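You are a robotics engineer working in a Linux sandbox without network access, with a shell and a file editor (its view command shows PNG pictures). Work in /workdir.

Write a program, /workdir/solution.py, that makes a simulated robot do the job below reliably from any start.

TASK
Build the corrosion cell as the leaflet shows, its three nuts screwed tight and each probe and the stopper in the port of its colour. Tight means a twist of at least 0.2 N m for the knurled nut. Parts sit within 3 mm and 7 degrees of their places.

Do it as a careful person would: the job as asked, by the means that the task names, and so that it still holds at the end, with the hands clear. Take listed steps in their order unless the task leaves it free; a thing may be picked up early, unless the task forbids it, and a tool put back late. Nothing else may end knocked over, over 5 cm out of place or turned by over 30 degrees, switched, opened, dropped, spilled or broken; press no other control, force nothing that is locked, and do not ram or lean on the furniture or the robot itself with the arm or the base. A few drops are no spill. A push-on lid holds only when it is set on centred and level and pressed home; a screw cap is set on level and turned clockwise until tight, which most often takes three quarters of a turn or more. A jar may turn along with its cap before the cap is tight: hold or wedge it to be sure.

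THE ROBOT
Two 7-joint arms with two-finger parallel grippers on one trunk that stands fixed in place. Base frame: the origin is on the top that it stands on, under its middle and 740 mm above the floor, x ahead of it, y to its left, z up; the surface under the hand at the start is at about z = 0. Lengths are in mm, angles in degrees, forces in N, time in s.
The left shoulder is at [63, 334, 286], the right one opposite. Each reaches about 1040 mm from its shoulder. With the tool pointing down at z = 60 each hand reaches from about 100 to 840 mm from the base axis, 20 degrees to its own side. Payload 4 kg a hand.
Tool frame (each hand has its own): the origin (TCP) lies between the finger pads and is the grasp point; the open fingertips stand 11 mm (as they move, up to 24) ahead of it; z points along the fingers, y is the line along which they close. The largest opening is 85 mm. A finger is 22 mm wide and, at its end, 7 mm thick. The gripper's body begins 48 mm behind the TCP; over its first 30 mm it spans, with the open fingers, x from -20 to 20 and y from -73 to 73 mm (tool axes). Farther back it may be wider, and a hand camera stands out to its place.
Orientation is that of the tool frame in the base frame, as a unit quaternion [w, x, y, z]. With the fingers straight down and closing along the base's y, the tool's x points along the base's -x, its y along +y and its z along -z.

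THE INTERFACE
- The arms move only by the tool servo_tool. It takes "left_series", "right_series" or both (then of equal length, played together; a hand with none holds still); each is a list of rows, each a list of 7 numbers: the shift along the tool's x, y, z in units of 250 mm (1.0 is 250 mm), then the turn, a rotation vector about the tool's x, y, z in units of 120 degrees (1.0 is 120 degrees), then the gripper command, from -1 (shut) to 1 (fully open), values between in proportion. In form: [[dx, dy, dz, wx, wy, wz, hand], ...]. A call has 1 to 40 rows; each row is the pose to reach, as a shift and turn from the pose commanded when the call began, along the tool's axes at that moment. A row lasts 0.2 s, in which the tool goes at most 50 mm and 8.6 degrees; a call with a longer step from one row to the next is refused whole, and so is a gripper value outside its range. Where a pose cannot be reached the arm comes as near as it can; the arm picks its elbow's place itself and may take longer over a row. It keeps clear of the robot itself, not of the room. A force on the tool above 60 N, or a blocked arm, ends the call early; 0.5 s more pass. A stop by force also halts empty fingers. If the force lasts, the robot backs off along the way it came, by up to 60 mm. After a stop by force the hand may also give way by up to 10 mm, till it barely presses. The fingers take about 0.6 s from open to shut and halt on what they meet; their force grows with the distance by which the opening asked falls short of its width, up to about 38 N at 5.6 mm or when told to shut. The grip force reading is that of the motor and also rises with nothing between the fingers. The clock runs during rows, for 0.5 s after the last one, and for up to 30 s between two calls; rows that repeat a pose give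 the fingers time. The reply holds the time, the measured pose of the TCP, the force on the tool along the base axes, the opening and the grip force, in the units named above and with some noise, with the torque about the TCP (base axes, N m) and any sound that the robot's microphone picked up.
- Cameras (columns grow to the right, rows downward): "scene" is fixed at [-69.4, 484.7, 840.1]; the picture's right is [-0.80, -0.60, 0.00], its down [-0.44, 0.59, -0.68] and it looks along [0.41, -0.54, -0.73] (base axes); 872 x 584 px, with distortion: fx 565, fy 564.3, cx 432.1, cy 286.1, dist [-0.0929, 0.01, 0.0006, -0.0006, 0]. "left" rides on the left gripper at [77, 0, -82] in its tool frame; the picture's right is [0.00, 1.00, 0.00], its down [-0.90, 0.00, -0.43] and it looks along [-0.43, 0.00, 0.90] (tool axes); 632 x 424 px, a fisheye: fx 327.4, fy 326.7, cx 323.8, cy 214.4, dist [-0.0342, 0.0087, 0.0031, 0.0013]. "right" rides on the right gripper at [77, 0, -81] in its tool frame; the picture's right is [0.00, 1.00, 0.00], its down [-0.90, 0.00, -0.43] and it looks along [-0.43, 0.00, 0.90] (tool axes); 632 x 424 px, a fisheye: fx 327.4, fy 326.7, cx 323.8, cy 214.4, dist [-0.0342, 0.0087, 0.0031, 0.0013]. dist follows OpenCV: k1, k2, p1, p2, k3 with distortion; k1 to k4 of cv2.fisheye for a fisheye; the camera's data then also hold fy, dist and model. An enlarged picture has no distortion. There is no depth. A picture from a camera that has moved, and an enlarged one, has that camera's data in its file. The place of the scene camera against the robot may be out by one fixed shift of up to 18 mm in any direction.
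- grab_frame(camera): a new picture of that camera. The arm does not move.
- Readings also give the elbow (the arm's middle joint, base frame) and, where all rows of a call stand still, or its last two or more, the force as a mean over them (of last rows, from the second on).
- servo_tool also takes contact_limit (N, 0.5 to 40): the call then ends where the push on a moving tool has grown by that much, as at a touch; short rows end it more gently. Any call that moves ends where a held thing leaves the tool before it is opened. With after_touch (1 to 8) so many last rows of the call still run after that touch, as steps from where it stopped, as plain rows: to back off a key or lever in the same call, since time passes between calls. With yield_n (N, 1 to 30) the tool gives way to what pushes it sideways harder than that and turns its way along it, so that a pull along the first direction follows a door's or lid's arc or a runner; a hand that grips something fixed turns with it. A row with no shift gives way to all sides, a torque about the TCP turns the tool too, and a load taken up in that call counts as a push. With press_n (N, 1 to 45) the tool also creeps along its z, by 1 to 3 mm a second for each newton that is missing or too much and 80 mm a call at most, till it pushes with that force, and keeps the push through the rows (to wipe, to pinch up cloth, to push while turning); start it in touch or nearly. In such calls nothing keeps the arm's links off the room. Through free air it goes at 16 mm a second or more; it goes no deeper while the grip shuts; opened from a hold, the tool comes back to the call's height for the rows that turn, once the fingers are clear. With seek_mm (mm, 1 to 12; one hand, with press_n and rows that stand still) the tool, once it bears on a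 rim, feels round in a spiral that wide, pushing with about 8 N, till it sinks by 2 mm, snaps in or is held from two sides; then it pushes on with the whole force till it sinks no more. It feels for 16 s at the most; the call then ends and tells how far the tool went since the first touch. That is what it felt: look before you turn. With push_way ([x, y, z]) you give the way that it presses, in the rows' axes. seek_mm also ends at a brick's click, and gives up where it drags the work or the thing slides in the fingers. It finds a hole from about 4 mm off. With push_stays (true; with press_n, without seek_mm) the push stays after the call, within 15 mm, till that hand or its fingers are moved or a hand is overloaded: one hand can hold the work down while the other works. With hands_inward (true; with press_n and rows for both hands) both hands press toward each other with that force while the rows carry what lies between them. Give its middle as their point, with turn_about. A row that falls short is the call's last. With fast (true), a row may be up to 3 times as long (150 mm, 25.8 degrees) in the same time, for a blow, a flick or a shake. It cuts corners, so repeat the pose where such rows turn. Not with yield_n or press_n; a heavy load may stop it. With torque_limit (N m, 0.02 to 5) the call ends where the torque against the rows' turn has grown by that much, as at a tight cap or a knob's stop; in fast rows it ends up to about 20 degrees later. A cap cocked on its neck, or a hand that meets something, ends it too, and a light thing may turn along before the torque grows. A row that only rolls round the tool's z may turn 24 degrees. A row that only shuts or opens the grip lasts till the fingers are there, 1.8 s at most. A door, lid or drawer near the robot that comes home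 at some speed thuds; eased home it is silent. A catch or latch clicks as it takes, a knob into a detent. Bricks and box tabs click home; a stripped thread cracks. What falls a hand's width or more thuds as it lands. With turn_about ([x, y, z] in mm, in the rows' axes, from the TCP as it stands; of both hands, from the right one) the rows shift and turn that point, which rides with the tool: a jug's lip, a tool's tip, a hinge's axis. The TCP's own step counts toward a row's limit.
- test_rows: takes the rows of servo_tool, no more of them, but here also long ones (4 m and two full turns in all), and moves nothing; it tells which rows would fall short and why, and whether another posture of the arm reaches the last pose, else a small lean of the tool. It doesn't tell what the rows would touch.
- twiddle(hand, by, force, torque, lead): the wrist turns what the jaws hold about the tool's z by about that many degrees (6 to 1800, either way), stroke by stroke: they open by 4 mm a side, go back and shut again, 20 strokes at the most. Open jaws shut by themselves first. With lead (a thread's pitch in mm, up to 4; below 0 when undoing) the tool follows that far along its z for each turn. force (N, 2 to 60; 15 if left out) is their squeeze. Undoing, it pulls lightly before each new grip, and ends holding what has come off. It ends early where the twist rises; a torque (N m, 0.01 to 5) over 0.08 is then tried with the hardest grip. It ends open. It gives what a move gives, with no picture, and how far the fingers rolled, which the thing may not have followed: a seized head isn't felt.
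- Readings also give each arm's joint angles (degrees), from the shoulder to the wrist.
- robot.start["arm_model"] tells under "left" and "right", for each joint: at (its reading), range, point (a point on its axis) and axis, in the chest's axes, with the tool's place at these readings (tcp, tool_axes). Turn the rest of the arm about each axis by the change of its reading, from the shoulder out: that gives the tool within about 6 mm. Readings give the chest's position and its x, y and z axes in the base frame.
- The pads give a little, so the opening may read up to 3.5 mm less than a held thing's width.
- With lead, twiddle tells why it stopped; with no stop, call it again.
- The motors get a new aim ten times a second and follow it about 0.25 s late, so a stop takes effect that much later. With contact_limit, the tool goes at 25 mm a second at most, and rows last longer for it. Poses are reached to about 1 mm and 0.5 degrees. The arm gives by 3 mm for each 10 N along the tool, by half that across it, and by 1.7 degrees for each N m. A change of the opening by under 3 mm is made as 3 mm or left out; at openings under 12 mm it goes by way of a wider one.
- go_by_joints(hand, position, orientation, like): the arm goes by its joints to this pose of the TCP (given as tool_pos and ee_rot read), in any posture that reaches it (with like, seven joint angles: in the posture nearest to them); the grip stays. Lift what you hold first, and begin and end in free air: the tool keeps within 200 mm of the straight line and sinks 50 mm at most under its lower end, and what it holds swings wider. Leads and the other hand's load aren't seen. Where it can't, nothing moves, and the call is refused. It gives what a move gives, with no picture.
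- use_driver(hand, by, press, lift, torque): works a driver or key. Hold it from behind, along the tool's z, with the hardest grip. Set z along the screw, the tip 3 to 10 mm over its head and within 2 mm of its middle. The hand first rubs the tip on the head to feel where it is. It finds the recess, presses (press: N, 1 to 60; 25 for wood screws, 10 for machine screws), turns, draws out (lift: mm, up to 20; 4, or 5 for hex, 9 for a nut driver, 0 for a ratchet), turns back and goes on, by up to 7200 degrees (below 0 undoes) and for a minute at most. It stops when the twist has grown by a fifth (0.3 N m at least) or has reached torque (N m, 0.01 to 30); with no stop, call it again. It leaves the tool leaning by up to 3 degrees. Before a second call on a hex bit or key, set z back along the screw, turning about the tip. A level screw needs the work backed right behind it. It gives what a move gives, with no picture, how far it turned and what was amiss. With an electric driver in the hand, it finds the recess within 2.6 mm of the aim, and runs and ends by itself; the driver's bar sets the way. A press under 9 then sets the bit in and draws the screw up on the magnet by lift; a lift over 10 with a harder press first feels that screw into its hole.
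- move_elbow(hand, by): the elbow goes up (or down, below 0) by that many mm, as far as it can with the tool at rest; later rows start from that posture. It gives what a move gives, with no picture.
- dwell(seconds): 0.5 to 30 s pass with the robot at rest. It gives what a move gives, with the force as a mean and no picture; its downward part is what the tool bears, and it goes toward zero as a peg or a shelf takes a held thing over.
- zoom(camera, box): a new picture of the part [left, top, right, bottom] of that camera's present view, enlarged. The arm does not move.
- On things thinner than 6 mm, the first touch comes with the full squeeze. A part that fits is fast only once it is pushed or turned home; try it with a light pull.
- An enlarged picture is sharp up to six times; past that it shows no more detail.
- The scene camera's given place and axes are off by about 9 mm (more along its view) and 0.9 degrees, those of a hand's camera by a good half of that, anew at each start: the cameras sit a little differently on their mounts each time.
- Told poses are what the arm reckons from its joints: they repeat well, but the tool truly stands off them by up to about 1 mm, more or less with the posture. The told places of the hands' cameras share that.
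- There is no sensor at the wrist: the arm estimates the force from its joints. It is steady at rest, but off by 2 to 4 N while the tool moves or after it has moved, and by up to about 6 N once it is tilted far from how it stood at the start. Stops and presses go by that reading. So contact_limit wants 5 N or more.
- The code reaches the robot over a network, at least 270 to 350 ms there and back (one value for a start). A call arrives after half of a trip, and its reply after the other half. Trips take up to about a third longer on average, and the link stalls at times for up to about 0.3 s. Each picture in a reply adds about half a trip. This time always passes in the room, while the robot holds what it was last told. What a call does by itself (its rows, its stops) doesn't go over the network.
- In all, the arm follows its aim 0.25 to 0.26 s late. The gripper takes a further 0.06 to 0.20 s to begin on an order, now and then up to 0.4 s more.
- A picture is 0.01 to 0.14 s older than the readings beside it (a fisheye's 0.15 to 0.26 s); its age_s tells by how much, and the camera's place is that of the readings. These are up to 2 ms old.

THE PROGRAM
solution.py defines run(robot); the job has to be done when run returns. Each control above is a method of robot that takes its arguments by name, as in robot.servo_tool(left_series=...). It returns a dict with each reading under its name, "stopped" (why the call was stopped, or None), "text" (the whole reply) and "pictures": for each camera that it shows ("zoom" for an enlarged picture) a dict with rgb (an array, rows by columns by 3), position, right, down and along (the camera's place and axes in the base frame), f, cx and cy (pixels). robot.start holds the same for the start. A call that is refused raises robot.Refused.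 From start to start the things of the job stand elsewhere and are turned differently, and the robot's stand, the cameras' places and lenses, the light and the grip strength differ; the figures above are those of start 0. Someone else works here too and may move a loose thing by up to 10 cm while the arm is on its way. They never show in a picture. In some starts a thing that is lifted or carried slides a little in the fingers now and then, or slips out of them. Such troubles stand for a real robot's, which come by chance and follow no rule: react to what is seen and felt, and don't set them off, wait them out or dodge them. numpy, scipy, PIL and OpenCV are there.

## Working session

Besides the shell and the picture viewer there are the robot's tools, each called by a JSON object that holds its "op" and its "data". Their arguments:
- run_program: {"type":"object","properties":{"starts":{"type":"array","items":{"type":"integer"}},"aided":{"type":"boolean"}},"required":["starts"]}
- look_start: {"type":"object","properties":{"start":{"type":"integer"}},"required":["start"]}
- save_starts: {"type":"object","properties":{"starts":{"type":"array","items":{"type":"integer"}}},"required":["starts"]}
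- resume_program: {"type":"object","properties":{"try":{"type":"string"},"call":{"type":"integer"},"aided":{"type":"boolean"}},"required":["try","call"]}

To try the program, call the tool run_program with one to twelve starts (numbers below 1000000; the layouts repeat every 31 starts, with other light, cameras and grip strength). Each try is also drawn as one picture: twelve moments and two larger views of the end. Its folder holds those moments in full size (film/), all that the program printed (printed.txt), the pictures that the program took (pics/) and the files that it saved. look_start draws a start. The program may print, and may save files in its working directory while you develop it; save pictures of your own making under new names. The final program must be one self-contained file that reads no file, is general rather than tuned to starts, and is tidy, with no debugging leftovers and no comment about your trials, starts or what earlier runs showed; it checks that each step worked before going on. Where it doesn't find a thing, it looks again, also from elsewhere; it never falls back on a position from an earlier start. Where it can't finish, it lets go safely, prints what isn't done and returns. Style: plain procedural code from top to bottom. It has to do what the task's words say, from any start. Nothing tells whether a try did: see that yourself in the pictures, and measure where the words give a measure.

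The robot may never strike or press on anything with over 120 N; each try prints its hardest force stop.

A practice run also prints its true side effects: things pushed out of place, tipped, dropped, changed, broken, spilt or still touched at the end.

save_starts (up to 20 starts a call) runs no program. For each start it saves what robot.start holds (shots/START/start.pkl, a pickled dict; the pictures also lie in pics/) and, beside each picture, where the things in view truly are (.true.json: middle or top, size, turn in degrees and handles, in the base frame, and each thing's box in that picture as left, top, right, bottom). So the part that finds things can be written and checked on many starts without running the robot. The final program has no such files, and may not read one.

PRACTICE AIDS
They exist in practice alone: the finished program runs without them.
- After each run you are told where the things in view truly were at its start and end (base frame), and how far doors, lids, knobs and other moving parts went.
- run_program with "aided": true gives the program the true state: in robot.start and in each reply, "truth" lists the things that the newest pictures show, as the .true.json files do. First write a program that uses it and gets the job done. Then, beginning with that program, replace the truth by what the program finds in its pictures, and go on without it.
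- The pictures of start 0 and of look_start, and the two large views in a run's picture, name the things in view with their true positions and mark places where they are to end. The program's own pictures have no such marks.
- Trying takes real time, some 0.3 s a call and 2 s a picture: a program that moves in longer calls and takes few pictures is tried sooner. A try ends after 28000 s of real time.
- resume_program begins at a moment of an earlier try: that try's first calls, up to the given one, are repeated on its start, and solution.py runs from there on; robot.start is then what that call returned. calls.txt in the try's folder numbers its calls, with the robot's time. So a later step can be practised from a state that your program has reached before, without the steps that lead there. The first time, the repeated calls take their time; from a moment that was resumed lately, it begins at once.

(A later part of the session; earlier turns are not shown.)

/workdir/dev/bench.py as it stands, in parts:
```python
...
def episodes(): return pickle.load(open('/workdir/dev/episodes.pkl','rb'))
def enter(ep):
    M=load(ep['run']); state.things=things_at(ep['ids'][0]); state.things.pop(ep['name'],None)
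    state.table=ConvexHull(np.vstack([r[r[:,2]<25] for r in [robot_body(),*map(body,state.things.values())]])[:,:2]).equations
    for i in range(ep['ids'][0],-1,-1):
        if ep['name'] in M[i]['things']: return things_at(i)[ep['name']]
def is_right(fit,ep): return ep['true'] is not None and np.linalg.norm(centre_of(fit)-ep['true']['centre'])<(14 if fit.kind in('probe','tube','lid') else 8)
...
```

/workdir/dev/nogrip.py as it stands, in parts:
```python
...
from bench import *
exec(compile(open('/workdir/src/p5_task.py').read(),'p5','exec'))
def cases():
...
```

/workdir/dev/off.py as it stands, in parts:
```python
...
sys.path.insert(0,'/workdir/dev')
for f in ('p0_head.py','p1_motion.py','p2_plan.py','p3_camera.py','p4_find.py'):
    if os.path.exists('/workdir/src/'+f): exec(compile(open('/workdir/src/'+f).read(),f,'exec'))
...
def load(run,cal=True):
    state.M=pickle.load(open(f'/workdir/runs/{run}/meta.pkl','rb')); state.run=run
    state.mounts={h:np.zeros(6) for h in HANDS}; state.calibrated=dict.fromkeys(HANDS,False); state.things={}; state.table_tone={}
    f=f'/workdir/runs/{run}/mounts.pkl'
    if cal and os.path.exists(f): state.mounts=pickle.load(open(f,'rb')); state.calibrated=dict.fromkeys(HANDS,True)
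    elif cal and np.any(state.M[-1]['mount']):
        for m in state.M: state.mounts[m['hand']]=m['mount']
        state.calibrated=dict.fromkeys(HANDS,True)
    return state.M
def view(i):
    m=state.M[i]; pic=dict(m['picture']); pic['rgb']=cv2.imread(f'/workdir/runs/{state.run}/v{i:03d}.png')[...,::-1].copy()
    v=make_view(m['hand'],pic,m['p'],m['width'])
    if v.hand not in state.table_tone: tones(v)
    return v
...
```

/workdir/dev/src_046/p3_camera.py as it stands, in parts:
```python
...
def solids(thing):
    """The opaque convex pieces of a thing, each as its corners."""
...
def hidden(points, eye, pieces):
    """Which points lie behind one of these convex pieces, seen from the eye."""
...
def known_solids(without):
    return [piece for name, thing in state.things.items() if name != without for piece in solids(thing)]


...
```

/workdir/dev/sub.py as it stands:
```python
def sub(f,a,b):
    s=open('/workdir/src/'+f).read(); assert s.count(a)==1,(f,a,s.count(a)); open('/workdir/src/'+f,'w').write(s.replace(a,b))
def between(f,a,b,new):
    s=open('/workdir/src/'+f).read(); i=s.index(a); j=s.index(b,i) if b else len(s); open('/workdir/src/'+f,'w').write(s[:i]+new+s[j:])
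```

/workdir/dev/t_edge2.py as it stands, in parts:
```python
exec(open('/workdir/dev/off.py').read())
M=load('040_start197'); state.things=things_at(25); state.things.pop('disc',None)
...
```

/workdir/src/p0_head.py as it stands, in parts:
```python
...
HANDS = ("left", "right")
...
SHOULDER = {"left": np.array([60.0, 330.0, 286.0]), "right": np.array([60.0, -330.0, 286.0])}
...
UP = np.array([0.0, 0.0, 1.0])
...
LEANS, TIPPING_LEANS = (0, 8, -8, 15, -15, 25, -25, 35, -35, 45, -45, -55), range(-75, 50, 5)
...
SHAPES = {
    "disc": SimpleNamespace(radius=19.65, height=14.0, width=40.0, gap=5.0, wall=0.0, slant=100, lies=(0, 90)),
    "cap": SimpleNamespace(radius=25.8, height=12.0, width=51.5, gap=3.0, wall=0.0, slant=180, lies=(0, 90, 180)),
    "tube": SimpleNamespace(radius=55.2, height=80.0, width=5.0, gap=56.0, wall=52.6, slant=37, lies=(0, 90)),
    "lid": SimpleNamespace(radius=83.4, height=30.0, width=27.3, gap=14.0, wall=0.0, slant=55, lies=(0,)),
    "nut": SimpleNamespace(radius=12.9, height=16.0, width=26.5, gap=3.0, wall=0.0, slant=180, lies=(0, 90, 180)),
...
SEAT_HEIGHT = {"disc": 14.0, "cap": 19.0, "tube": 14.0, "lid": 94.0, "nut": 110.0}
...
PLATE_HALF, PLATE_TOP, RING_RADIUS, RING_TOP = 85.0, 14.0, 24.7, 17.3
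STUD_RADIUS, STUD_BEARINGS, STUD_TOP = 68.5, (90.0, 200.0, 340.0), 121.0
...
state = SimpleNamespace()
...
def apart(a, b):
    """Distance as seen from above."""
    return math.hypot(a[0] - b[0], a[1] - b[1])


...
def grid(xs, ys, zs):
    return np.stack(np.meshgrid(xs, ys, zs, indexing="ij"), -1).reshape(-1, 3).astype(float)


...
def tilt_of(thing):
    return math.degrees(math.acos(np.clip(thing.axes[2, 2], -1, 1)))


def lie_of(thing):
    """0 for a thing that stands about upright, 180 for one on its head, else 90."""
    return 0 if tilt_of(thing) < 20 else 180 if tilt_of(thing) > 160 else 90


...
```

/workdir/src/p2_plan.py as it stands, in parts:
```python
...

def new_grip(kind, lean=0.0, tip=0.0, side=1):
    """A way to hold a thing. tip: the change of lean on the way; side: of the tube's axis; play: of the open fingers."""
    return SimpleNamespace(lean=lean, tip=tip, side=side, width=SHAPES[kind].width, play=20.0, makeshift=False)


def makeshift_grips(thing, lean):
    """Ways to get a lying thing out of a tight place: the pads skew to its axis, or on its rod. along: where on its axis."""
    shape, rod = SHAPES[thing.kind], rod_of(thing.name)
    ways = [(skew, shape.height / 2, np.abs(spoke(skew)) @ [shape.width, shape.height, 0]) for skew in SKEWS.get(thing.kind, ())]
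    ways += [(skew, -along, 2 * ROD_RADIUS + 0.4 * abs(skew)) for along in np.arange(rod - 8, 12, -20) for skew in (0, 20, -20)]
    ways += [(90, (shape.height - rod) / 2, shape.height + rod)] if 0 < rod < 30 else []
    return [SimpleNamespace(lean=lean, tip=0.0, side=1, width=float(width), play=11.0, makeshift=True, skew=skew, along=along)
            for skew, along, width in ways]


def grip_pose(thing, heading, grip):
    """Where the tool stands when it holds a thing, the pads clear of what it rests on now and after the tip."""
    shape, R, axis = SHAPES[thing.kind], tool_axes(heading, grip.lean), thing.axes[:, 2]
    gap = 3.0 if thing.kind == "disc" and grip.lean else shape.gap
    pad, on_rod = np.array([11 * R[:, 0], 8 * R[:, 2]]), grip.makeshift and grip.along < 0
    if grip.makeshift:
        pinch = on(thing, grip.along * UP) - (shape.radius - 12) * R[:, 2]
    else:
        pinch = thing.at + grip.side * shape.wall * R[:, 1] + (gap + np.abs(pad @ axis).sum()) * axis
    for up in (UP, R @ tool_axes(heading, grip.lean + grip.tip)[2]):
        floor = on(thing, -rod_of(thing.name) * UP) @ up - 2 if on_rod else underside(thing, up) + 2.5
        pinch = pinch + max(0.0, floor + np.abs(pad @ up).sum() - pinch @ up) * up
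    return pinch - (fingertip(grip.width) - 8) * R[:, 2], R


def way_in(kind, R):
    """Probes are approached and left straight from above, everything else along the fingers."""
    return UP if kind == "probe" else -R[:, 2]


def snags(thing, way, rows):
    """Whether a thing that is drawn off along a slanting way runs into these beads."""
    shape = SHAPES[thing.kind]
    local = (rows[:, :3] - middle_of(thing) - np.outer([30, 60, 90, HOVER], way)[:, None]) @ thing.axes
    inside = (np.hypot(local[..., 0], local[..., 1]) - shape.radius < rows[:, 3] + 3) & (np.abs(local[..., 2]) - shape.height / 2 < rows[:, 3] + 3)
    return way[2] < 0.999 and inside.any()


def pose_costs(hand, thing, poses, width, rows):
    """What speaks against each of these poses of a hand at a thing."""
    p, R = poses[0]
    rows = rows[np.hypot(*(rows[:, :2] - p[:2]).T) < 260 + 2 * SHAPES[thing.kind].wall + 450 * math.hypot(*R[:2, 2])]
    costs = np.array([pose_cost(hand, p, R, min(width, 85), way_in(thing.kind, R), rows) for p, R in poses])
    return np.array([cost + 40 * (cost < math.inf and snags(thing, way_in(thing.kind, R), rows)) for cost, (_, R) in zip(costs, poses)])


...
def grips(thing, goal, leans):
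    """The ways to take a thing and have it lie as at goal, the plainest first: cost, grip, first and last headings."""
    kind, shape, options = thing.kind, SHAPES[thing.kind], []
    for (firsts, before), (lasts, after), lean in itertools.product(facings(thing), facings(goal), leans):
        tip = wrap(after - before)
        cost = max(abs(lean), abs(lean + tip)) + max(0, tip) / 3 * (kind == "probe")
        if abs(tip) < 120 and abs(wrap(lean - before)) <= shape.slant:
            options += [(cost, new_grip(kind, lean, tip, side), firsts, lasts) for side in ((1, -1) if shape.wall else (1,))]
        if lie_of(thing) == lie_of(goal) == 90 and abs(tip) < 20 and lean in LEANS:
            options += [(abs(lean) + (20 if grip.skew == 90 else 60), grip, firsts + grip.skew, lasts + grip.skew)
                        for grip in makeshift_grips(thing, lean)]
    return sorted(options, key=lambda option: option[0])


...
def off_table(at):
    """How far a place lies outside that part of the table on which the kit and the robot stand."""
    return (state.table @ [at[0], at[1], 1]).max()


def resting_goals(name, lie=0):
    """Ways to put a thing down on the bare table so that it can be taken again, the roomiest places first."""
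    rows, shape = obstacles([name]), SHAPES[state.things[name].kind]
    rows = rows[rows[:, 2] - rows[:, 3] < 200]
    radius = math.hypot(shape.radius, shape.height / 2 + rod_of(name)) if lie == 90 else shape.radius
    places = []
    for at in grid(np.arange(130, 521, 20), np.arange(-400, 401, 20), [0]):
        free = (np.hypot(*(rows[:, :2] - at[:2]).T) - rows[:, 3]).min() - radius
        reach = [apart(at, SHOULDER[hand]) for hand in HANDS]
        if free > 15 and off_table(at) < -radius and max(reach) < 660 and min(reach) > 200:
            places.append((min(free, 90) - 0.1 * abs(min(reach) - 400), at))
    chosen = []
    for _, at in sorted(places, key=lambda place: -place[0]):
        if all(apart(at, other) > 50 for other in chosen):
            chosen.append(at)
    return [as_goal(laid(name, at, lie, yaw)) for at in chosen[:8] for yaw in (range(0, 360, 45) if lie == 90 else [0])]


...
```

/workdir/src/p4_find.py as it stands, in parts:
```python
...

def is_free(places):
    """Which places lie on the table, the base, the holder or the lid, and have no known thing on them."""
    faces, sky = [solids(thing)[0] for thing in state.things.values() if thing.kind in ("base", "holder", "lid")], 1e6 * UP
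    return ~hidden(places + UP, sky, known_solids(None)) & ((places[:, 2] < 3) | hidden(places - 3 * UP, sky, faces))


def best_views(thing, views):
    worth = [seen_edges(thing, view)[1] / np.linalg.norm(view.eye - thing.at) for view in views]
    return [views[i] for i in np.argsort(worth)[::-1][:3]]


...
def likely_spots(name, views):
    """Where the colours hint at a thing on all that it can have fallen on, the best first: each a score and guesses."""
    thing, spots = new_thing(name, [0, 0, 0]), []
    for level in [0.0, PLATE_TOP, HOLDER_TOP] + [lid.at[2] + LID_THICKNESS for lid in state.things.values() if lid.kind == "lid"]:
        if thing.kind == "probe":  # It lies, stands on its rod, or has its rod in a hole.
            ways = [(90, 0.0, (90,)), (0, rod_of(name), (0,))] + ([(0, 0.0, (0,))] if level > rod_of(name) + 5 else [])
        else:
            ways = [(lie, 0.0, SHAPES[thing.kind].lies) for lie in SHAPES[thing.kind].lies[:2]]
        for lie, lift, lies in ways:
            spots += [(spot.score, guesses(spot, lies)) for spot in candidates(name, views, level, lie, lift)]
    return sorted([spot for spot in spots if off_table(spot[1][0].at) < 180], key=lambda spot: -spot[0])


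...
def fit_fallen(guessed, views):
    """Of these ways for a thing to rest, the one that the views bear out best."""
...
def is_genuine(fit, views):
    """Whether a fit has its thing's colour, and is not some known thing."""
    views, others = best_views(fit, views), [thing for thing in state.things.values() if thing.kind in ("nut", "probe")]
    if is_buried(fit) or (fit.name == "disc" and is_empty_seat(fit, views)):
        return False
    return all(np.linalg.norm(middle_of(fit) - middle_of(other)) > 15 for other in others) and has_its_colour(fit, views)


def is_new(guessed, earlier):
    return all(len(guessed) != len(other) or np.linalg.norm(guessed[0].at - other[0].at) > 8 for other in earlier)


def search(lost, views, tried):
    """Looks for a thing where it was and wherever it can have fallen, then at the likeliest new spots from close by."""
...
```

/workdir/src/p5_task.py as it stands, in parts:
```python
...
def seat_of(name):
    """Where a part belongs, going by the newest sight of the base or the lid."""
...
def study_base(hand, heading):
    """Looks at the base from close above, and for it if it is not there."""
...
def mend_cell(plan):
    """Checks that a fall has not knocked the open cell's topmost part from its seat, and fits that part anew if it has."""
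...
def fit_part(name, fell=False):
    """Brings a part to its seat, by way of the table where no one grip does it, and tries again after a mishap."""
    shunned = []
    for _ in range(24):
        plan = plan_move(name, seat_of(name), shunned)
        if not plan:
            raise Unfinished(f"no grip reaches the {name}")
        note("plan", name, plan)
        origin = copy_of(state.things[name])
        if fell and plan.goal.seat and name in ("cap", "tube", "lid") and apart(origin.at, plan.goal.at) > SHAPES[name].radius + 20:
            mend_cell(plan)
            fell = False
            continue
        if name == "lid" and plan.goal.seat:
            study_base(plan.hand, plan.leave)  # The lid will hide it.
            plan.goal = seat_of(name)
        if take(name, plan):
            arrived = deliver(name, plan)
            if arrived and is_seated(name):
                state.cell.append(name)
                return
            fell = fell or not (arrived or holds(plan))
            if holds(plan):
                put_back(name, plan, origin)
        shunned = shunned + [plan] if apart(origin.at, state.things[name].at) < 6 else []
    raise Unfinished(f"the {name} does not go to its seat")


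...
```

View /workdir/pics/m.png

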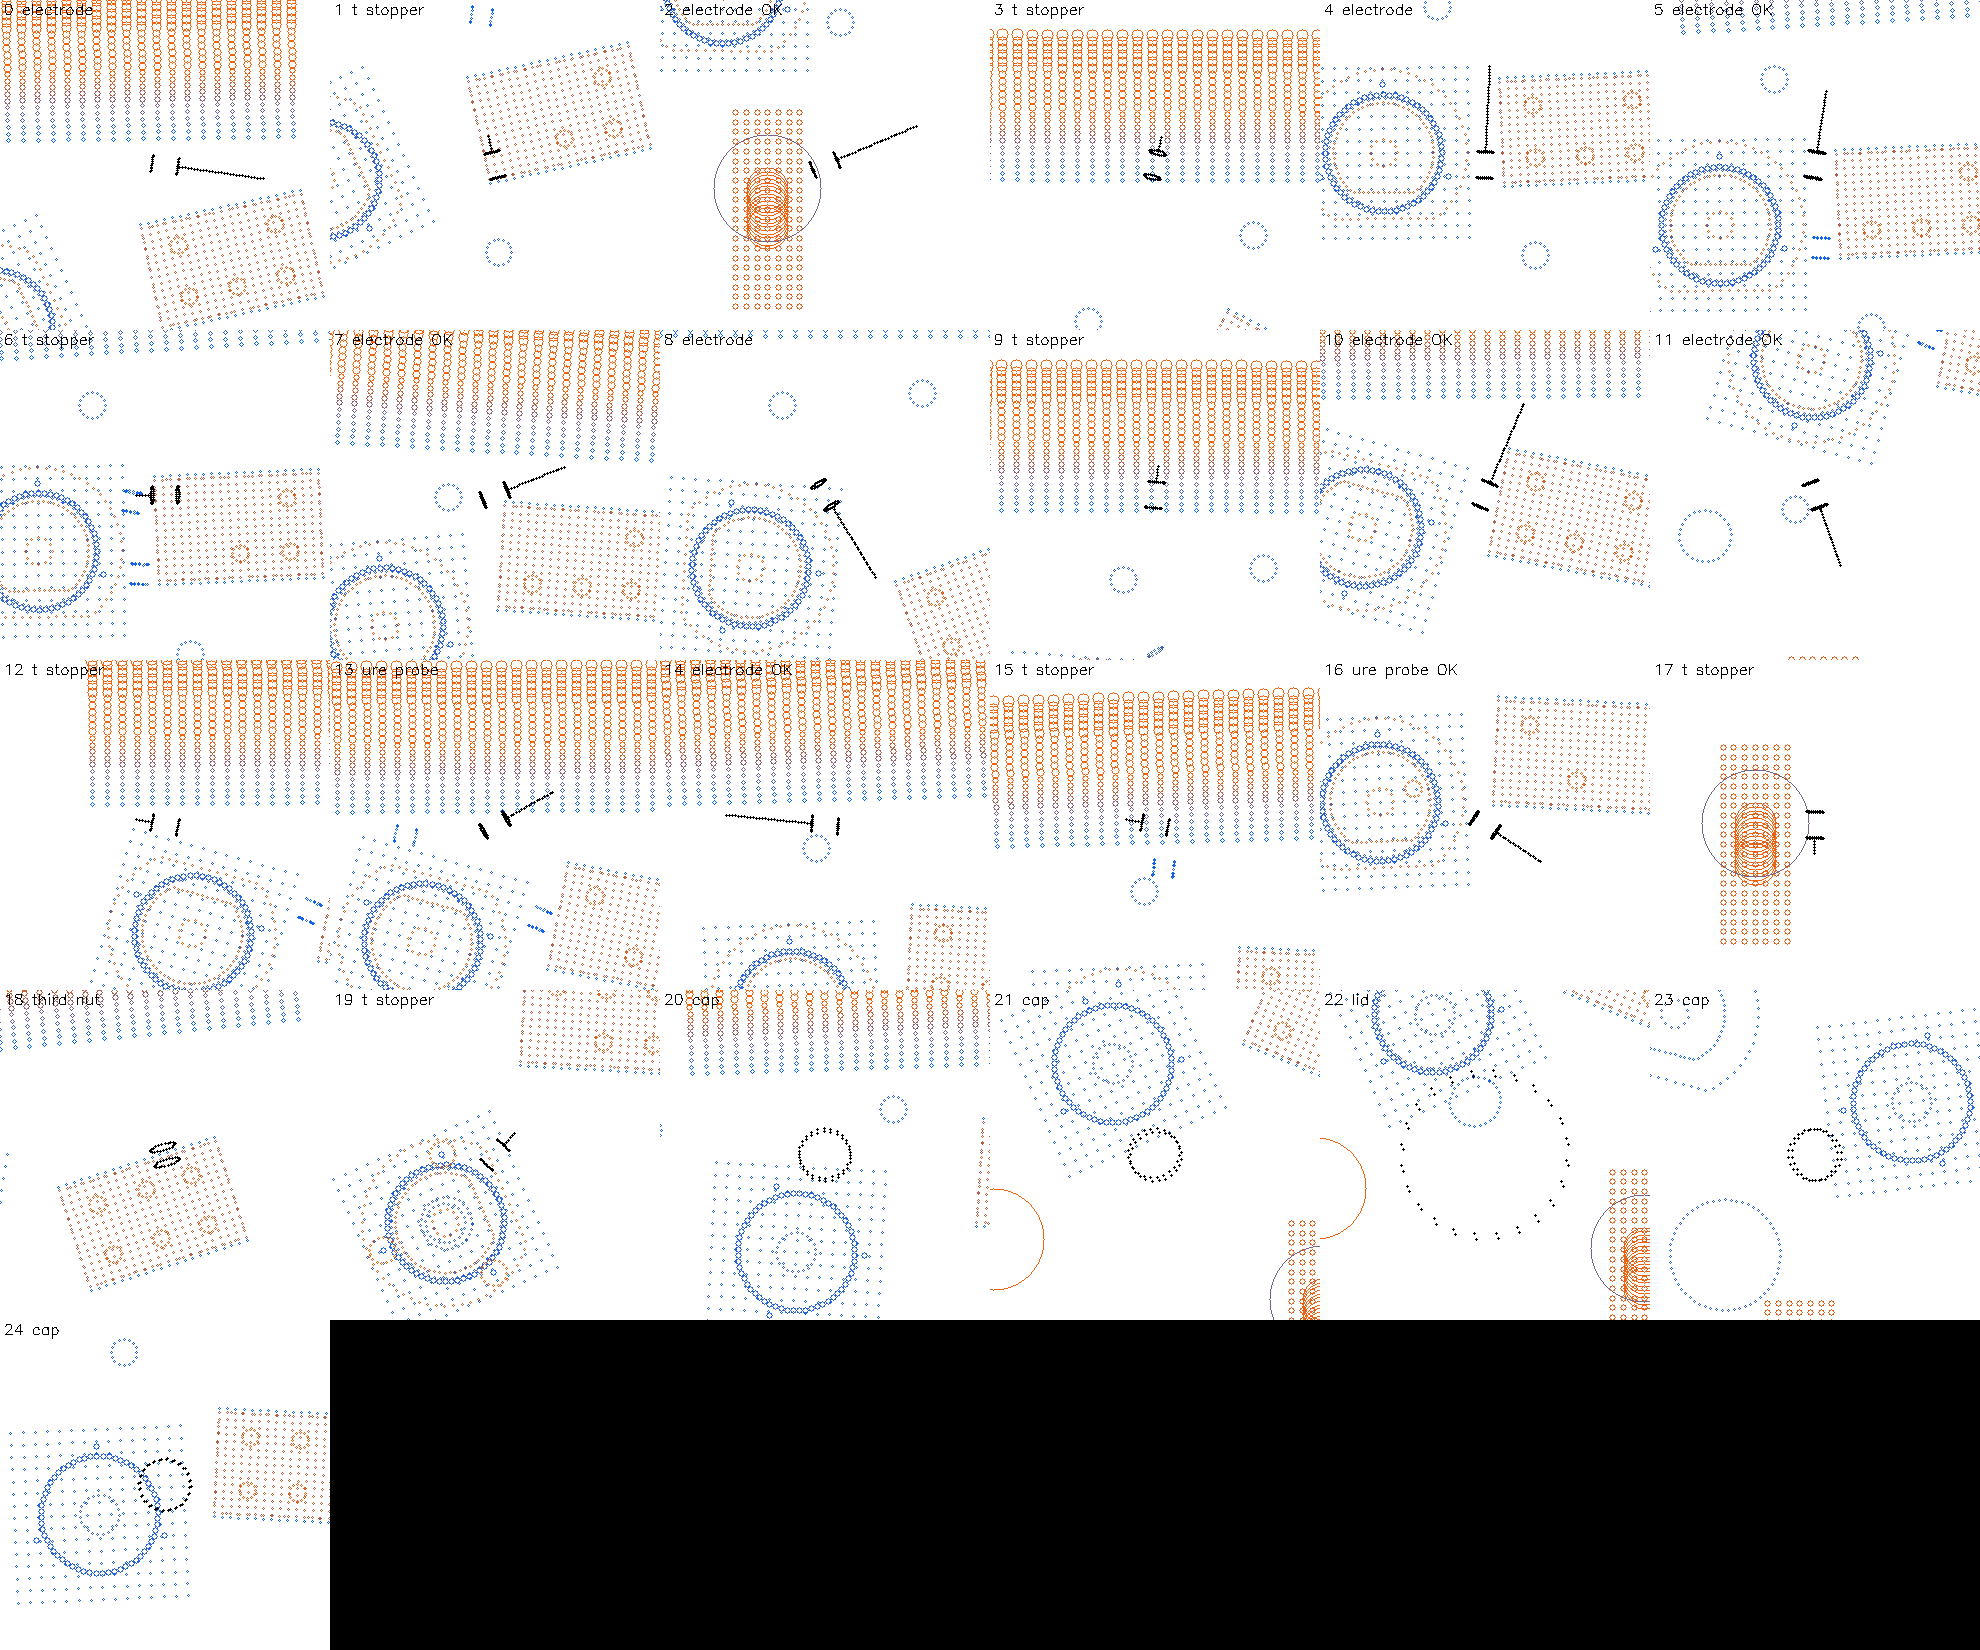

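```bash
cd /workdir && grep -n "known_solids\|visible(" src/*.py; sed -n 140,325p src/p3_camera.py
```

```text
src/p3_camera.py:89:def known_solids(without):
src/p3_camera.py:93:def visible(view, points, without=None):
src/p3_camera.py:95:    pieces = hand_solids(view) + robot_solids() + known_solids(without)
src/p3_camera.py:234:    shown = visible(view, points, thing.name)
src/p4_find.py:13:        places = places[visible(view, places)]
src/p4_find.py:89:        shown = visible(view, coarse) * (400 / np.linalg.norm(coarse - view.eye, axis=1)) ** 3
src/p4_find.py:127:    return ~hidden(places + UP, sky, known_solids(None)) & ((places[:, 2] < 3) | hidden(places - 3 * UP, sky, faces))
    if thing.in_port:
        return drum_edges(radius, height - 9, height, eye)[:-1]
    head = (radius, HUB_HEIGHT if kind == "nut" else 0.0, height)
    edges = drum_edges(*head, eye)
    if kind in ("nut", "probe") and lie_of(thing):
        stem = (HUB_RADIUS, 0.0, HUB_HEIGHT) if kind == "nut" else (ROD_RADIUS, -rod_of(thing.name), 0.0)
        pairs = (np.vstack(edges), stem), (np.vstack(drum_edges(*stem, eye)), head)
        edges = [rows[~hidden(rows[:, :3], eye, [drum(*other, 16)])] for rows, other in pairs]
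    if kind in BORES and eye[2] > height:
        edges += [ring_edge(BORES[kind], height)]
    if kind in BORES and eye[2] < -0.7 * math.hypot(eye[0], eye[1]):
        edges += [ring_edge(*ring) for ring in RECESSES[kind]]
    return edges


def outline(thing, eye):
    """The edges that a thing shows to an eye, both in the thing's own frame."""
    square = np.array([[-1, -1, 0], [1, -1, 0], [1, 1, 0], [-1, 1, 0]], float)
    if thing.kind == "base":
        rim = loop_edge(square * PLATE_HALF, 30)
        edges = [rim + [0, 0, PLATE_TOP, 0, 0, 0], facing(rim, eye), ring_edge(RING_RADIUS, RING_TOP)]
    elif thing.kind == "holder":
        edges = [loop_edge(square * [*HOLDER_HALF, 0] + HOLDER_TOP * UP, 25)]
    elif thing.kind == "leaflet":
        edges = [loop_edge(np.array([[-LEAFLET_HALF, 0, 0], [LEAFLET_HALF, 0, 0], [LEAFLET_HALF, LEAFLET_DEPTH, LEAFLET_TOP],
                                     [-LEAFLET_HALF, LEAFLET_DEPTH, LEAFLET_TOP]]), 40)]
    elif thing.kind == "lid":
        radius = SHAPES["lid"].radius
        half = math.sqrt(radius ** 2 - LID_FLAT ** 2)
        rim = ring_edge(radius, LID_THICKNESS)
        rim = np.vstack([rim[rim[:, 1] > -LID_FLAT], line_edge([-half, -LID_FLAT, LID_THICKNESS], [half, -LID_FLAT, LID_THICKNESS], 18)])
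        edges = [rim, ring_edge(PAINT_RADIUS, SHAPES["lid"].height)]
        edges += [ring_edge(PAINT_RADIUS, LID_THICKNESS, PORT_RADIUS * spoke(port)) for _, _, port in PROBES.values() if port]
        edges += [ring_edge(STUD_HOLE, LID_THICKNESS, STUD_RADIUS * spoke(stud)) for stud in STUD_BEARINGS]
        edges = [edge + [0, 0, PAINT_RISE, 0, 0, 0] for edge in edges]
    elif thing.kind == "tube":
        outer, height = SHAPES["tube"].radius, SHAPES["tube"].height
        edges = [ring_edge(radius, z) for radius in (outer, TUBE_BORE) for z in (0, height)] + flank_edges(outer, 0, height, eye)
    else:
        edges = round_outline(thing, eye)
    return np.vstack(edges)


def edge_profiles(view, points, directions, reach):
    """Across each edge point, the picture's change of colour per pixel, in half-pixel steps out to reach."""
    pixels = project(view, points)
    along = project(view, points + 0.5 * directions) - pixels
    along /= np.maximum(np.linalg.norm(along, axis=1, keepdims=True), 1e-9)
    across = along[:, ::-1] * [1, -1]
    steps = np.arange(-2 * reach - 1, 2 * reach + 2) / 2
    places = pixels[:, None] + steps[:, None] * across[:, None]
    colours = sum(sample(view.rgb, places + k * along[:, None]) for k in (-1.5, 0, 1.5)) / 3
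    gain = max(1.0, 135 / math.exp(state.table_tone[view.hand][0]))  # For a dark picture.
    change = gain * np.linalg.norm(colours[:, 2:] - colours[:, :-2], axis=2)
    return pixels, across, ndimage.gaussian_filter1d(change, 1.0, axis=1)


def sureness(change):
    return change ** 2 / (change ** 2 + 5.0 ** 2)


def find_edges(view, points, directions):
    """The picture's edge next to each edge point: its pixel, its normal and how sure it is."""
    pixels, across, change = edge_profiles(view, points, directions, 3)
    before, here, after = change[:, :-2], change[:, 1:-1], change[:, 2:]
    steps = np.arange(-5, 6) / 2
    merit = np.where((here > before) & (here >= after), here / (1 + (steps / 1.5) ** 2), 0)
    best = np.arange(len(points)), merit.argmax(1)
    bend = np.minimum(before[best] - 2 * here[best] + after[best], -1e-6)
    offset = steps[best[1]] + np.clip(0.25 * (before[best] - after[best]) / bend, -0.25, 0.25)
    return pixels + offset[:, None] * across, across, sureness(here[best]) * (merit[best] > 0)


def nudged(thing, freedoms, amounts, pivot):
    """A copy of a thing, shifted and turned about the pivot by these amounts of its freedoms."""
    twist = amounts @ np.array([freedom.way for freedom in freedoms])
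    R, result = turn(twist[3:], 1), copy_of(thing)
    result.at, result.axes = pivot + R @ (thing.at - pivot) + twist[:3], R @ thing.axes
    return result


def shift(way, search, spread=50.0):
    """A freedom of a fit: how far to search along it, and how far the thing is expected to stray."""
    return SimpleNamespace(way=np.r_[way, 0, 0, 0], search=search, spread=spread)


def swivel(axis, search, spread=50.0):
    return SimpleNamespace(way=np.r_[0, 0, 0, axis], search=search, spread=spread)


def seen_edges(thing, view):
    """The edges of a thing that a view can show, in the thing's frame, and their share of all its edges."""
    edges = outline(thing, thing.axes.T @ (view.eye - thing.at))
    points = on(thing, edges[:, :3])
    shown = visible(view, points, thing.name)
    if thing.kind in ("base", "lid"):
        shown &= ~hidden(points, view.eye, solids(thing)[1:])
    return edges[shown], shown.mean()


def fit_edges(thing, views, freedoms, pivot=None):
    """Moves a copy of a thing along its freedoms until its edges lie on those in the pictures.

    The copy's support is the share of its visible edges that the pictures bear out; its count tells how many are visible.
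    """
    pivot = thing.at if pivot is None else pivot
    seen = [(view, *seen_edges(thing, view)) for view in views]
    seen = [(view, edges) for view, edges, share in seen if share > 0.15]
    amounts, unit = np.zeros(len(freedoms)), np.eye(len(freedoms))
    if not seen:
        return SimpleNamespace(**{**vars(thing), "support": 0.0, "count": 0})

    def pixels_at(trial):
        moved = nudged(thing, freedoms, trial, pivot)
        return np.vstack([project(view, on(moved, edges[:, :3])) for view, edges in seen])

    def slopes_at(trial, across):
        return np.stack([((pixels_at(trial + 0.1 * e) - pixels_at(trial)) * across).sum(1) * 10 for e in unit], 1)

    def gather(function, trial, *extra):
        moved = nudged(thing, freedoms, trial, pivot)
        found = [function(view, on(moved, edges[:, :3]), edges[:, 3:] @ moved.axes.T, *extra) for view, edges in seen]
        return [np.concatenate(column) for column in zip(*found)]

    search, spread = np.array([[freedom.search, freedom.spread] for freedom in freedoms], float).T
    slopes = slopes_at(amounts, gather(edge_profiles, amounts, 1)[1])
    reach = int(min((np.abs(slopes) @ search).max(), 60)) + 2
    change = gather(edge_profiles, amounts, reach)[2]
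    merit = np.sqrt(np.maximum(change - ndimage.uniform_filter1d(change, 21, axis=1), 0).clip(0, 25))
    counts = np.clip(np.ceil(search * np.abs(slopes).max(0)), 0, (12, 12, 12, 8, 4, 2, 2)[np.count_nonzero(search)]).astype(int)
    merit = ndimage.gaussian_filter1d(merit, max(0.5, (search * np.abs(slopes).max(0) / np.maximum(counts, 1)).max()), axis=1)
    trials = np.stack(np.meshgrid(*[np.arange(-n, n + 1) * s / max(n, 1) for s, n in zip(search, counts)]), -1).reshape(-1, len(freedoms))
    columns = np.rint(2 * (trials @ slopes.T + reach)).astype(int).clip(0, 4 * reach)
    scores = merit[np.arange(len(merit)), columns].mean(1)
    amounts = trials[np.argmax(scores * np.exp(-0.02 * ((trials / spread) ** 2).sum(1)))]
    for _ in range(4):
        found, across, sure = gather(find_edges, amounts)
        for _ in range(2):
            miss, slopes = ((found - pixels_at(amounts)) * across).sum(1), slopes_at(amounts, across)
            weights = sure / (1 + (miss / 0.6) ** 2) * 40 / len(miss)
            normal = slopes.T @ (weights[:, None] * slopes) + np.diag(spread ** -2)
            amounts = amounts + np.linalg.solve(normal, slopes.T @ (weights * miss) - amounts / spread ** 2)
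    result = nudged(thing, freedoms, amounts, pivot)
    result.support, result.count = float((sure * (np.abs(miss) < 1.0)).mean()), len(miss)
    return result


def sliding(thing, search, search_turn=4.0):
    """The freedoms of a thing on a level surface."""
    keyed = thing.kind in ("lid", *FIXTURES) or lie_of(thing) == 90
    return [shift([1, 0, 0], search), shift([0, 1, 0], search)] + [swivel(UP, search_turn, search_turn + 1)] * keyed


def fit_mount(hand, views):
    """Finds how the camera truly sits on a hand, from its views of the base, and tells whether they agree."""
    base = state.things["base"]
    freedoms, spread = sliding(base, 0), np.array([6, 6, 6, 0.6, 0.6, 0.6])
    fits = [fit_edges(fit_edges(base, [view], sliding(base, 20) + [shift(UP, 0, 8)]), [view],
                      sliding(base, 3, 1) + [shift(UP, 6, 8)]) for view in views]
    pairs = [(view, fit) for view, fit in zip(views, fits) if fit.support > 0.4]
    if len(pairs) < 4:
        return False
    x = np.r_[state.mounts[hand], 0, 0, 0]
    for _ in range(3):
        matches = []
        for view, fit in pairs:
            edges = seen_edges(fit, view)[0]
            matches.append((view, edges[:, :3], *find_edges(view, on(fit, edges[:, :3]), edges[:, 3:] @ fit.axes.T)))

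        def misses(trial):
            moved, rows = nudged(base, freedoms, trial[6:], base.at), [trial[:6] / spread]
            for view, points, found, across, sure in matches:
                mount(view, trial[:6])
                rows.append(sure * ((found - project(view, on(moved, points))) * across).sum(1))
            return np.concatenate(rows)

        x = least_squares(misses, least_squares(misses, x, loss="soft_l1").x, loss="cauchy", f_scale=0.6).x
        miss = np.median(np.abs(misses(x)))
        pairs = [(view, nudged(base, freedoms, x[6:], base.at)) for view, _ in pairs]
    if miss > 0.6:
        return False
    state.mounts[hand], state.calibrated[hand], state.things["base"] = x[:6], True, pairs[0][1]
    note("mount", hand, miss, len(pairs), x)
    return True
```

```bash
cd /workdir && export OMP_NUM_THREADS=1 && python3 - <<'E'
import sys; sys.path.insert(0,'dev')
from sub import *
sub('p3_camera.py','''def known_solids(without):
    return [piece for name, thing in state.things.items() if name != without for piece in solids(thing)]


def visible(view, points, without=None):
    """Which points a view shows, with the hand, the robot and all known things but one in the way."""''','''def known_solids(without):
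    return [piece for name, thing in state.things.items() if name not in without for piece in solids(thing)]


def visible(view, points, without=()):
    """Which points a view shows, with the hand, the robot and the other known things in the way."""''')
sub('p3_camera.py','visible(view, points, thing.name)','visible(view, points, [thing.name])')
between('p4_find.py','def is_free(places):','def best_views','''def is_free(places):
    """Which places lie on the table, the base, the holder or the lid, with no known thing on them but the open cell's parts."""
    faces, sky = [solids(thing)[0] for thing in state.things.values() if thing.kind in ("base", "holder", "lid")], 1e6 * UP
    taken = hidden(places + UP, sky, known_solids(() if "lid" in state.cell else state.cell[1:]))
    return ~taken & ((places[:, 2] < 3) | hidden(places - 3 * UP, sky, faces))


''')
sub('p4_find.py','''            ways = [(lie, 0.0, SHAPES[thing.kind].lies) for lie in SHAPES[thing.kind].lies[:2]]
''','''            ways = [(lie, 0.0, SHAPES[thing.kind].lies) for lie in SHAPES[thing.kind].lies[:2]]
        if name == "lid" and level == PLATE_TOP:  # It can hang over the tube's rim, or lie on the studs.
            ways += [(0, z - level, (0,)) for z in (SEAT_HEIGHT["lid"] - 6, STUD_TOP)]
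''')
sub('p0_head.py','return 0 if tilt_of(thing) < 20 else 180 if tilt_of(thing) > 160 else 90','return 0 if tilt_of(thing) < 30 else 180 if tilt_of(thing) > 150 else 90')
# grips
between('p2_plan.py','def new_grip(','def makeshift_grips','''def new_grip(kind, lean=0.0, tip=0.0, side=1, aside=0.0):
    """A way to hold a thing.

    tip: the change of lean on the way; side: of the tube's axis; aside: off the pads' middle; play: of the open fingers.
    """
    return SimpleNamespace(lean=lean, tip=tip, side=side, aside=aside, width=SHAPES[kind].width, play=20.0, makeshift=False)


''')
sub('p2_plan.py','''pinch = thing.at + grip.side * shape.wall * R[:, 1] + (gap + np.abs(pad @ axis).sum()) * axis''','''pinch = thing.at + R @ [grip.aside, grip.side * shape.wall, 0] + (gap + np.abs(pad @ axis).sum()) * axis''')
sub('p2_plan.py','''        if lie_of(thing) == lie_of(goal) == 90 and abs(tip) < 20''','''        if kind in ("disc", "cap", "nut") and not tip and lean in LEANS[:7]:
            options += [(cost + 50, new_grip(kind, lean, aside=aside), firsts, lasts) for aside in (6, -6)]
        if lie_of(thing) == lie_of(goal) == 90 and abs(tip) < 20''')
sub('p2_plan.py','''    return np.array([cost + 40 * (cost < math.inf and snags(thing, way_in(thing.kind, R), rows)) for cost, (_, R) in zip(costs, poses)])''',
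'''    costs += [40 * (cost < math.inf and snags(thing, way_in(thing.kind, R), rows)) for cost, (_, R) in zip(costs, poses)]
    return costs + [100 * (lie_of(thing) != 90) * abs(thing.axes[:, 2] @ R[:, 1]) for _, R in poses]''')
sub('p2_plan.py','''    """What speaks against each of these poses of a hand at a thing."""''','''    """What speaks against each of these poses of a hand at a thing. A propped thing is best taken across its slope."""''')
between('p2_plan.py','''    for at in grid(np.arange(130, 521, 20)''','    chosen = []','''    for at in grid(np.arange(130, 521, 20), np.arange(-480, 481, 20), [0]):
        free = (np.hypot(*(rows[:, :2] - at[:2]).T) - rows[:, 3]).min() - radius
        near, far = sorted(apart(at, SHOULDER[hand]) for hand in HANDS)
        if free > 15 and off_table(at) < -radius and near > 200:
            places.append((min(free, 90) - 0.1 * abs(near - 400) - 100 * (far > 660), at))
''')
sub('p2_plan.py','''so that it can be taken again, the roomiest places first."""''','''so that it can be taken again: first roomy places that both hands reach."""''')
sub('p5_task.py','''        if fell and plan.goal.seat and name in ("cap", "tube", "lid") and apart(origin.at, plan.goal.at) > SHAPES[name].radius + 20:
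            mend_cell(plan)
            fell = False
            continue
        if name == "lid" and plan.goal.seat:
            study_base(plan.hand, plan.leave)  # The lid will hide it.
            plan.goal = seat_of(name)
''','''        if plan.goal.seat and name in ("cap", "tube", "lid") and apart(origin.at, plan.goal.at) > SHAPES[name].radius + 20:
            if fell:
                mend_cell(plan)
                fell = False
                continue
            if name == "lid":
                study_base(plan.hand, plan.leave)  # The lid will hide it.
                plan.goal = seat_of(name)
''')
s=open('dev/bench.py').read()
s=s.replace("""    state.table=ConvexHull""","""    state.cell=['base']+[n for n in ('disc','cap','tube','lid') if n in state.things and apart(state.things[n].at,state.things['base'].at)<5] if 'base' in state.things else ['base']
    state.table=ConvexHull""")
open('dev/bench.py','w').write(s)
s=open('dev/off.py').read().replace("state.things={};","state.things={}; state.cell=['base'];"); open('dev/off.py','w').write(s)
E
cat > dev/t_search2.py <<'E'
# rough stage of the search on logged episodes, then the final fit with all the episode's first views
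from bench import *
E=episodes(); part=int(sys.argv[1]); runs,pat=sys.argv[2:4]
E=[ep for ep in E if ep['true'] is not None and re.search(runs,ep['run']) and re.search(pat,ep['name'])]
for k,ep in enumerate(E):
    if k%2!=part: continue
    lost=enter(ep); n=len(ep['kinds'])-len(ep['kinds'].lstrip('O')); views=[view(i) for i in ep['ids'][:n]]; t0=time.time()
    if 'holder' not in state.things or not views: continue
    options=[]
    for score,g in [(0.6,[lost])]+likely_spots(ep['name'],views):
        if len(options)<9 and is_new(g,[o[2] for o in options]):
            f=fit_fallen(g,views); options.append((score*f.support**2*math.sqrt(f.count)*(0.2+is_genuine(f,views)),f,g))
    options.sort(key=lambda o:-o[0])
    print(ep['run'][:3]+ep['run'][9:],ep['name'][:12],'%.0fs'%(time.time()-t0),ep['true']['centre'],ep['true']['tilt'],' '.join(('*' if is_right(f,ep) else '')+'%.1f/%.2f/t%.0f'%(s,f.support,tilt_of(f)) for s,f,g in options[:4]),flush=True)
E
cd dev; (timeout 560 python3 t_search2.py 0 048 'tube|lid|cap' > /tmp/a0.txt 2>&1 & timeout 560 python3 t_search2.py 1 048 'tube|lid|cap' > /tmp/a1.txt 2>&1; wait); sort -k2,2 -k1,1 /tmp/a0.txt /tmp/a1.txt
```

```text
048279 cap 5s [325.0, -167.0, 26.0] 4 *16.1/0.98/t10 3.1/0.47/t90 0.0/0.03/t0
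048280 cap 4s [136.0, -213.0, 6.0] 0 *9.7/0.97/t0 0.5/0.23/t90 0.0/0.02/t0
048280 cap 5s [330.0, 189.0, 28.0] 19 *12.0/0.83/t11 *11.9/0.79/t1 *10.5/0.82/t18
048280 cap 6s [329.0, 190.0, 28.0] 19 *12.4/0.83/t10 3.3/0.40/t90 0.0/0.02/t0
048282 cap 5s [274.0, -229.0, 29.0] 20 *13.9/0.90/t17 3.1/0.41/t90 0.0/0.05/t0
048284 cap 5s [226.0, -303.0, 6.0] 0 *15.6/0.91/t0 1.3/0.27/t90 0.0/0.02/t0
048284 cap 5s [266.0, 128.0, 26.0] 176 *14.8/0.94/t176 1.0/0.30/t90 0.0/0.01/t0
048286 cap 5s [279.0, 455.0, 6.0] 0 *12.4/0.87/t10 *12.1/0.87/t0 *11.2/0.87/t0
048286 cap 5s [479.0, -217.0, 6.0] 0 *14.6/0.97/t0 *7.5/0.62/t180 0.0/0.06/t90
048286 cap 7s [311.0, 251.0, 23.0] 173 *11.2/0.77/t180 1.9/0.35/t90 0.4/0.36/t90 0.0/0.05/t0
048288 cap 7s [381.0, -30.0, 15.0] 159 *8.1/0.89/t159 1.4/0.34/t90 0.9/0.29/t90 0.0/0.02/t0
048290 cap 9s [144.0, 169.0, 15.0] 160 *9.0/0.87/t159 *8.5/0.74/t173 2.1/0.39/t90 1.6/0.53/t170
048293 cap 7s [224.0, -15.0, 14.0] 161 *13.3/0.91/t161 *12.1/0.74/t177 2.2/0.37/t90 0.0/0.02/t0
048295 cap 5s [275.0, 372.0, 6.0] 0 *8.4/0.88/t0 1.4/0.33/t90 0.0/0.07/t0
048295 cap 7s [328.0, -56.0, 24.0] 170 *12.9/0.94/t170 1.8/0.39/t90 1.5/0.39/t90 0.0/0.07/t0
048297 cap 7s [382.0, -245.0, 14.0] 162 *11.5/0.91/t164 1.9/0.37/t90 1.3/0.37/t90 0.0/0.04/t0
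048280 lid 17s [308.0, 168.0, 130.0] 19 *20.3/0.90/t19 *2.9/0.32/t0 0.4/0.19/t0 0.2/0.14/t0
048286 lid 16s [374.0, 177.0, 128.0] 14 *23.5/0.93/t13 *4.8/0.42/t0 0.3/0.19/t0 0.0/0.06/t0
048290 lid 16s [100.0, 164.0, 30.0] 12 *21.8/0.94/t12 0.2/0.20/t0 0.2/0.18/t0 0.0/0.03/t0
048293 lid 18s [285.0, -114.0, 136.0] 0 *26.9/0.96/t0 *20.1/0.96/t0 0.4/0.19/t0 0.1/0.10/t0
048295 lid 16s [312.0, -1.0, 131.0] 16 *22.9/0.89/t16 *4.1/0.37/t0 0.4/0.18/t0 0.0/0.08/t0
048279 tube 2s [330.0, -124.0, 58.0] 5 0.0/0.03/t0
048280 tube 11s [413.0, 111.0, 51.0] 12 *7.7/0.60/t12 *1.4/0.29/t0 1.0/0.24/t90 0.0/0.03/t0
048282 tube 2s [295.0, -235.0, 54.0] 0 0.0/0.06/t0
048284 tube 2s [297.0, 90.0, 58.0] 4 0.0/0.05/t0
048286 tube 6s [97.0, 144.0, 40.0] 0 *6.9/0.53/t0 0.3/0.12/t0 0.2/0.11/t90
048288 tube 2s [284.0, -2.0, 54.0] 0 0.0/0.01/t0
048290 tube 6s [236.0, 217.0, 59.0] 5 *1.3/0.41/t0 0.0/0.03/t0
048293 tube 13s [305.0, -217.0, 51.0] 12 *8.7/0.58/t12 1.0/0.30/t7 0.6/0.17/t90 0.0/0.04/t0
048295 tube 15s [272.0, -13.0, 60.0] 7 *11.4/0.76/t6 0.6/0.20/t90 0.3/0.18/t90 0.1/0.23/t0
048297 tube 2s [338.0, -136.0, 54.0] 0 0.0/0.05/t0
```

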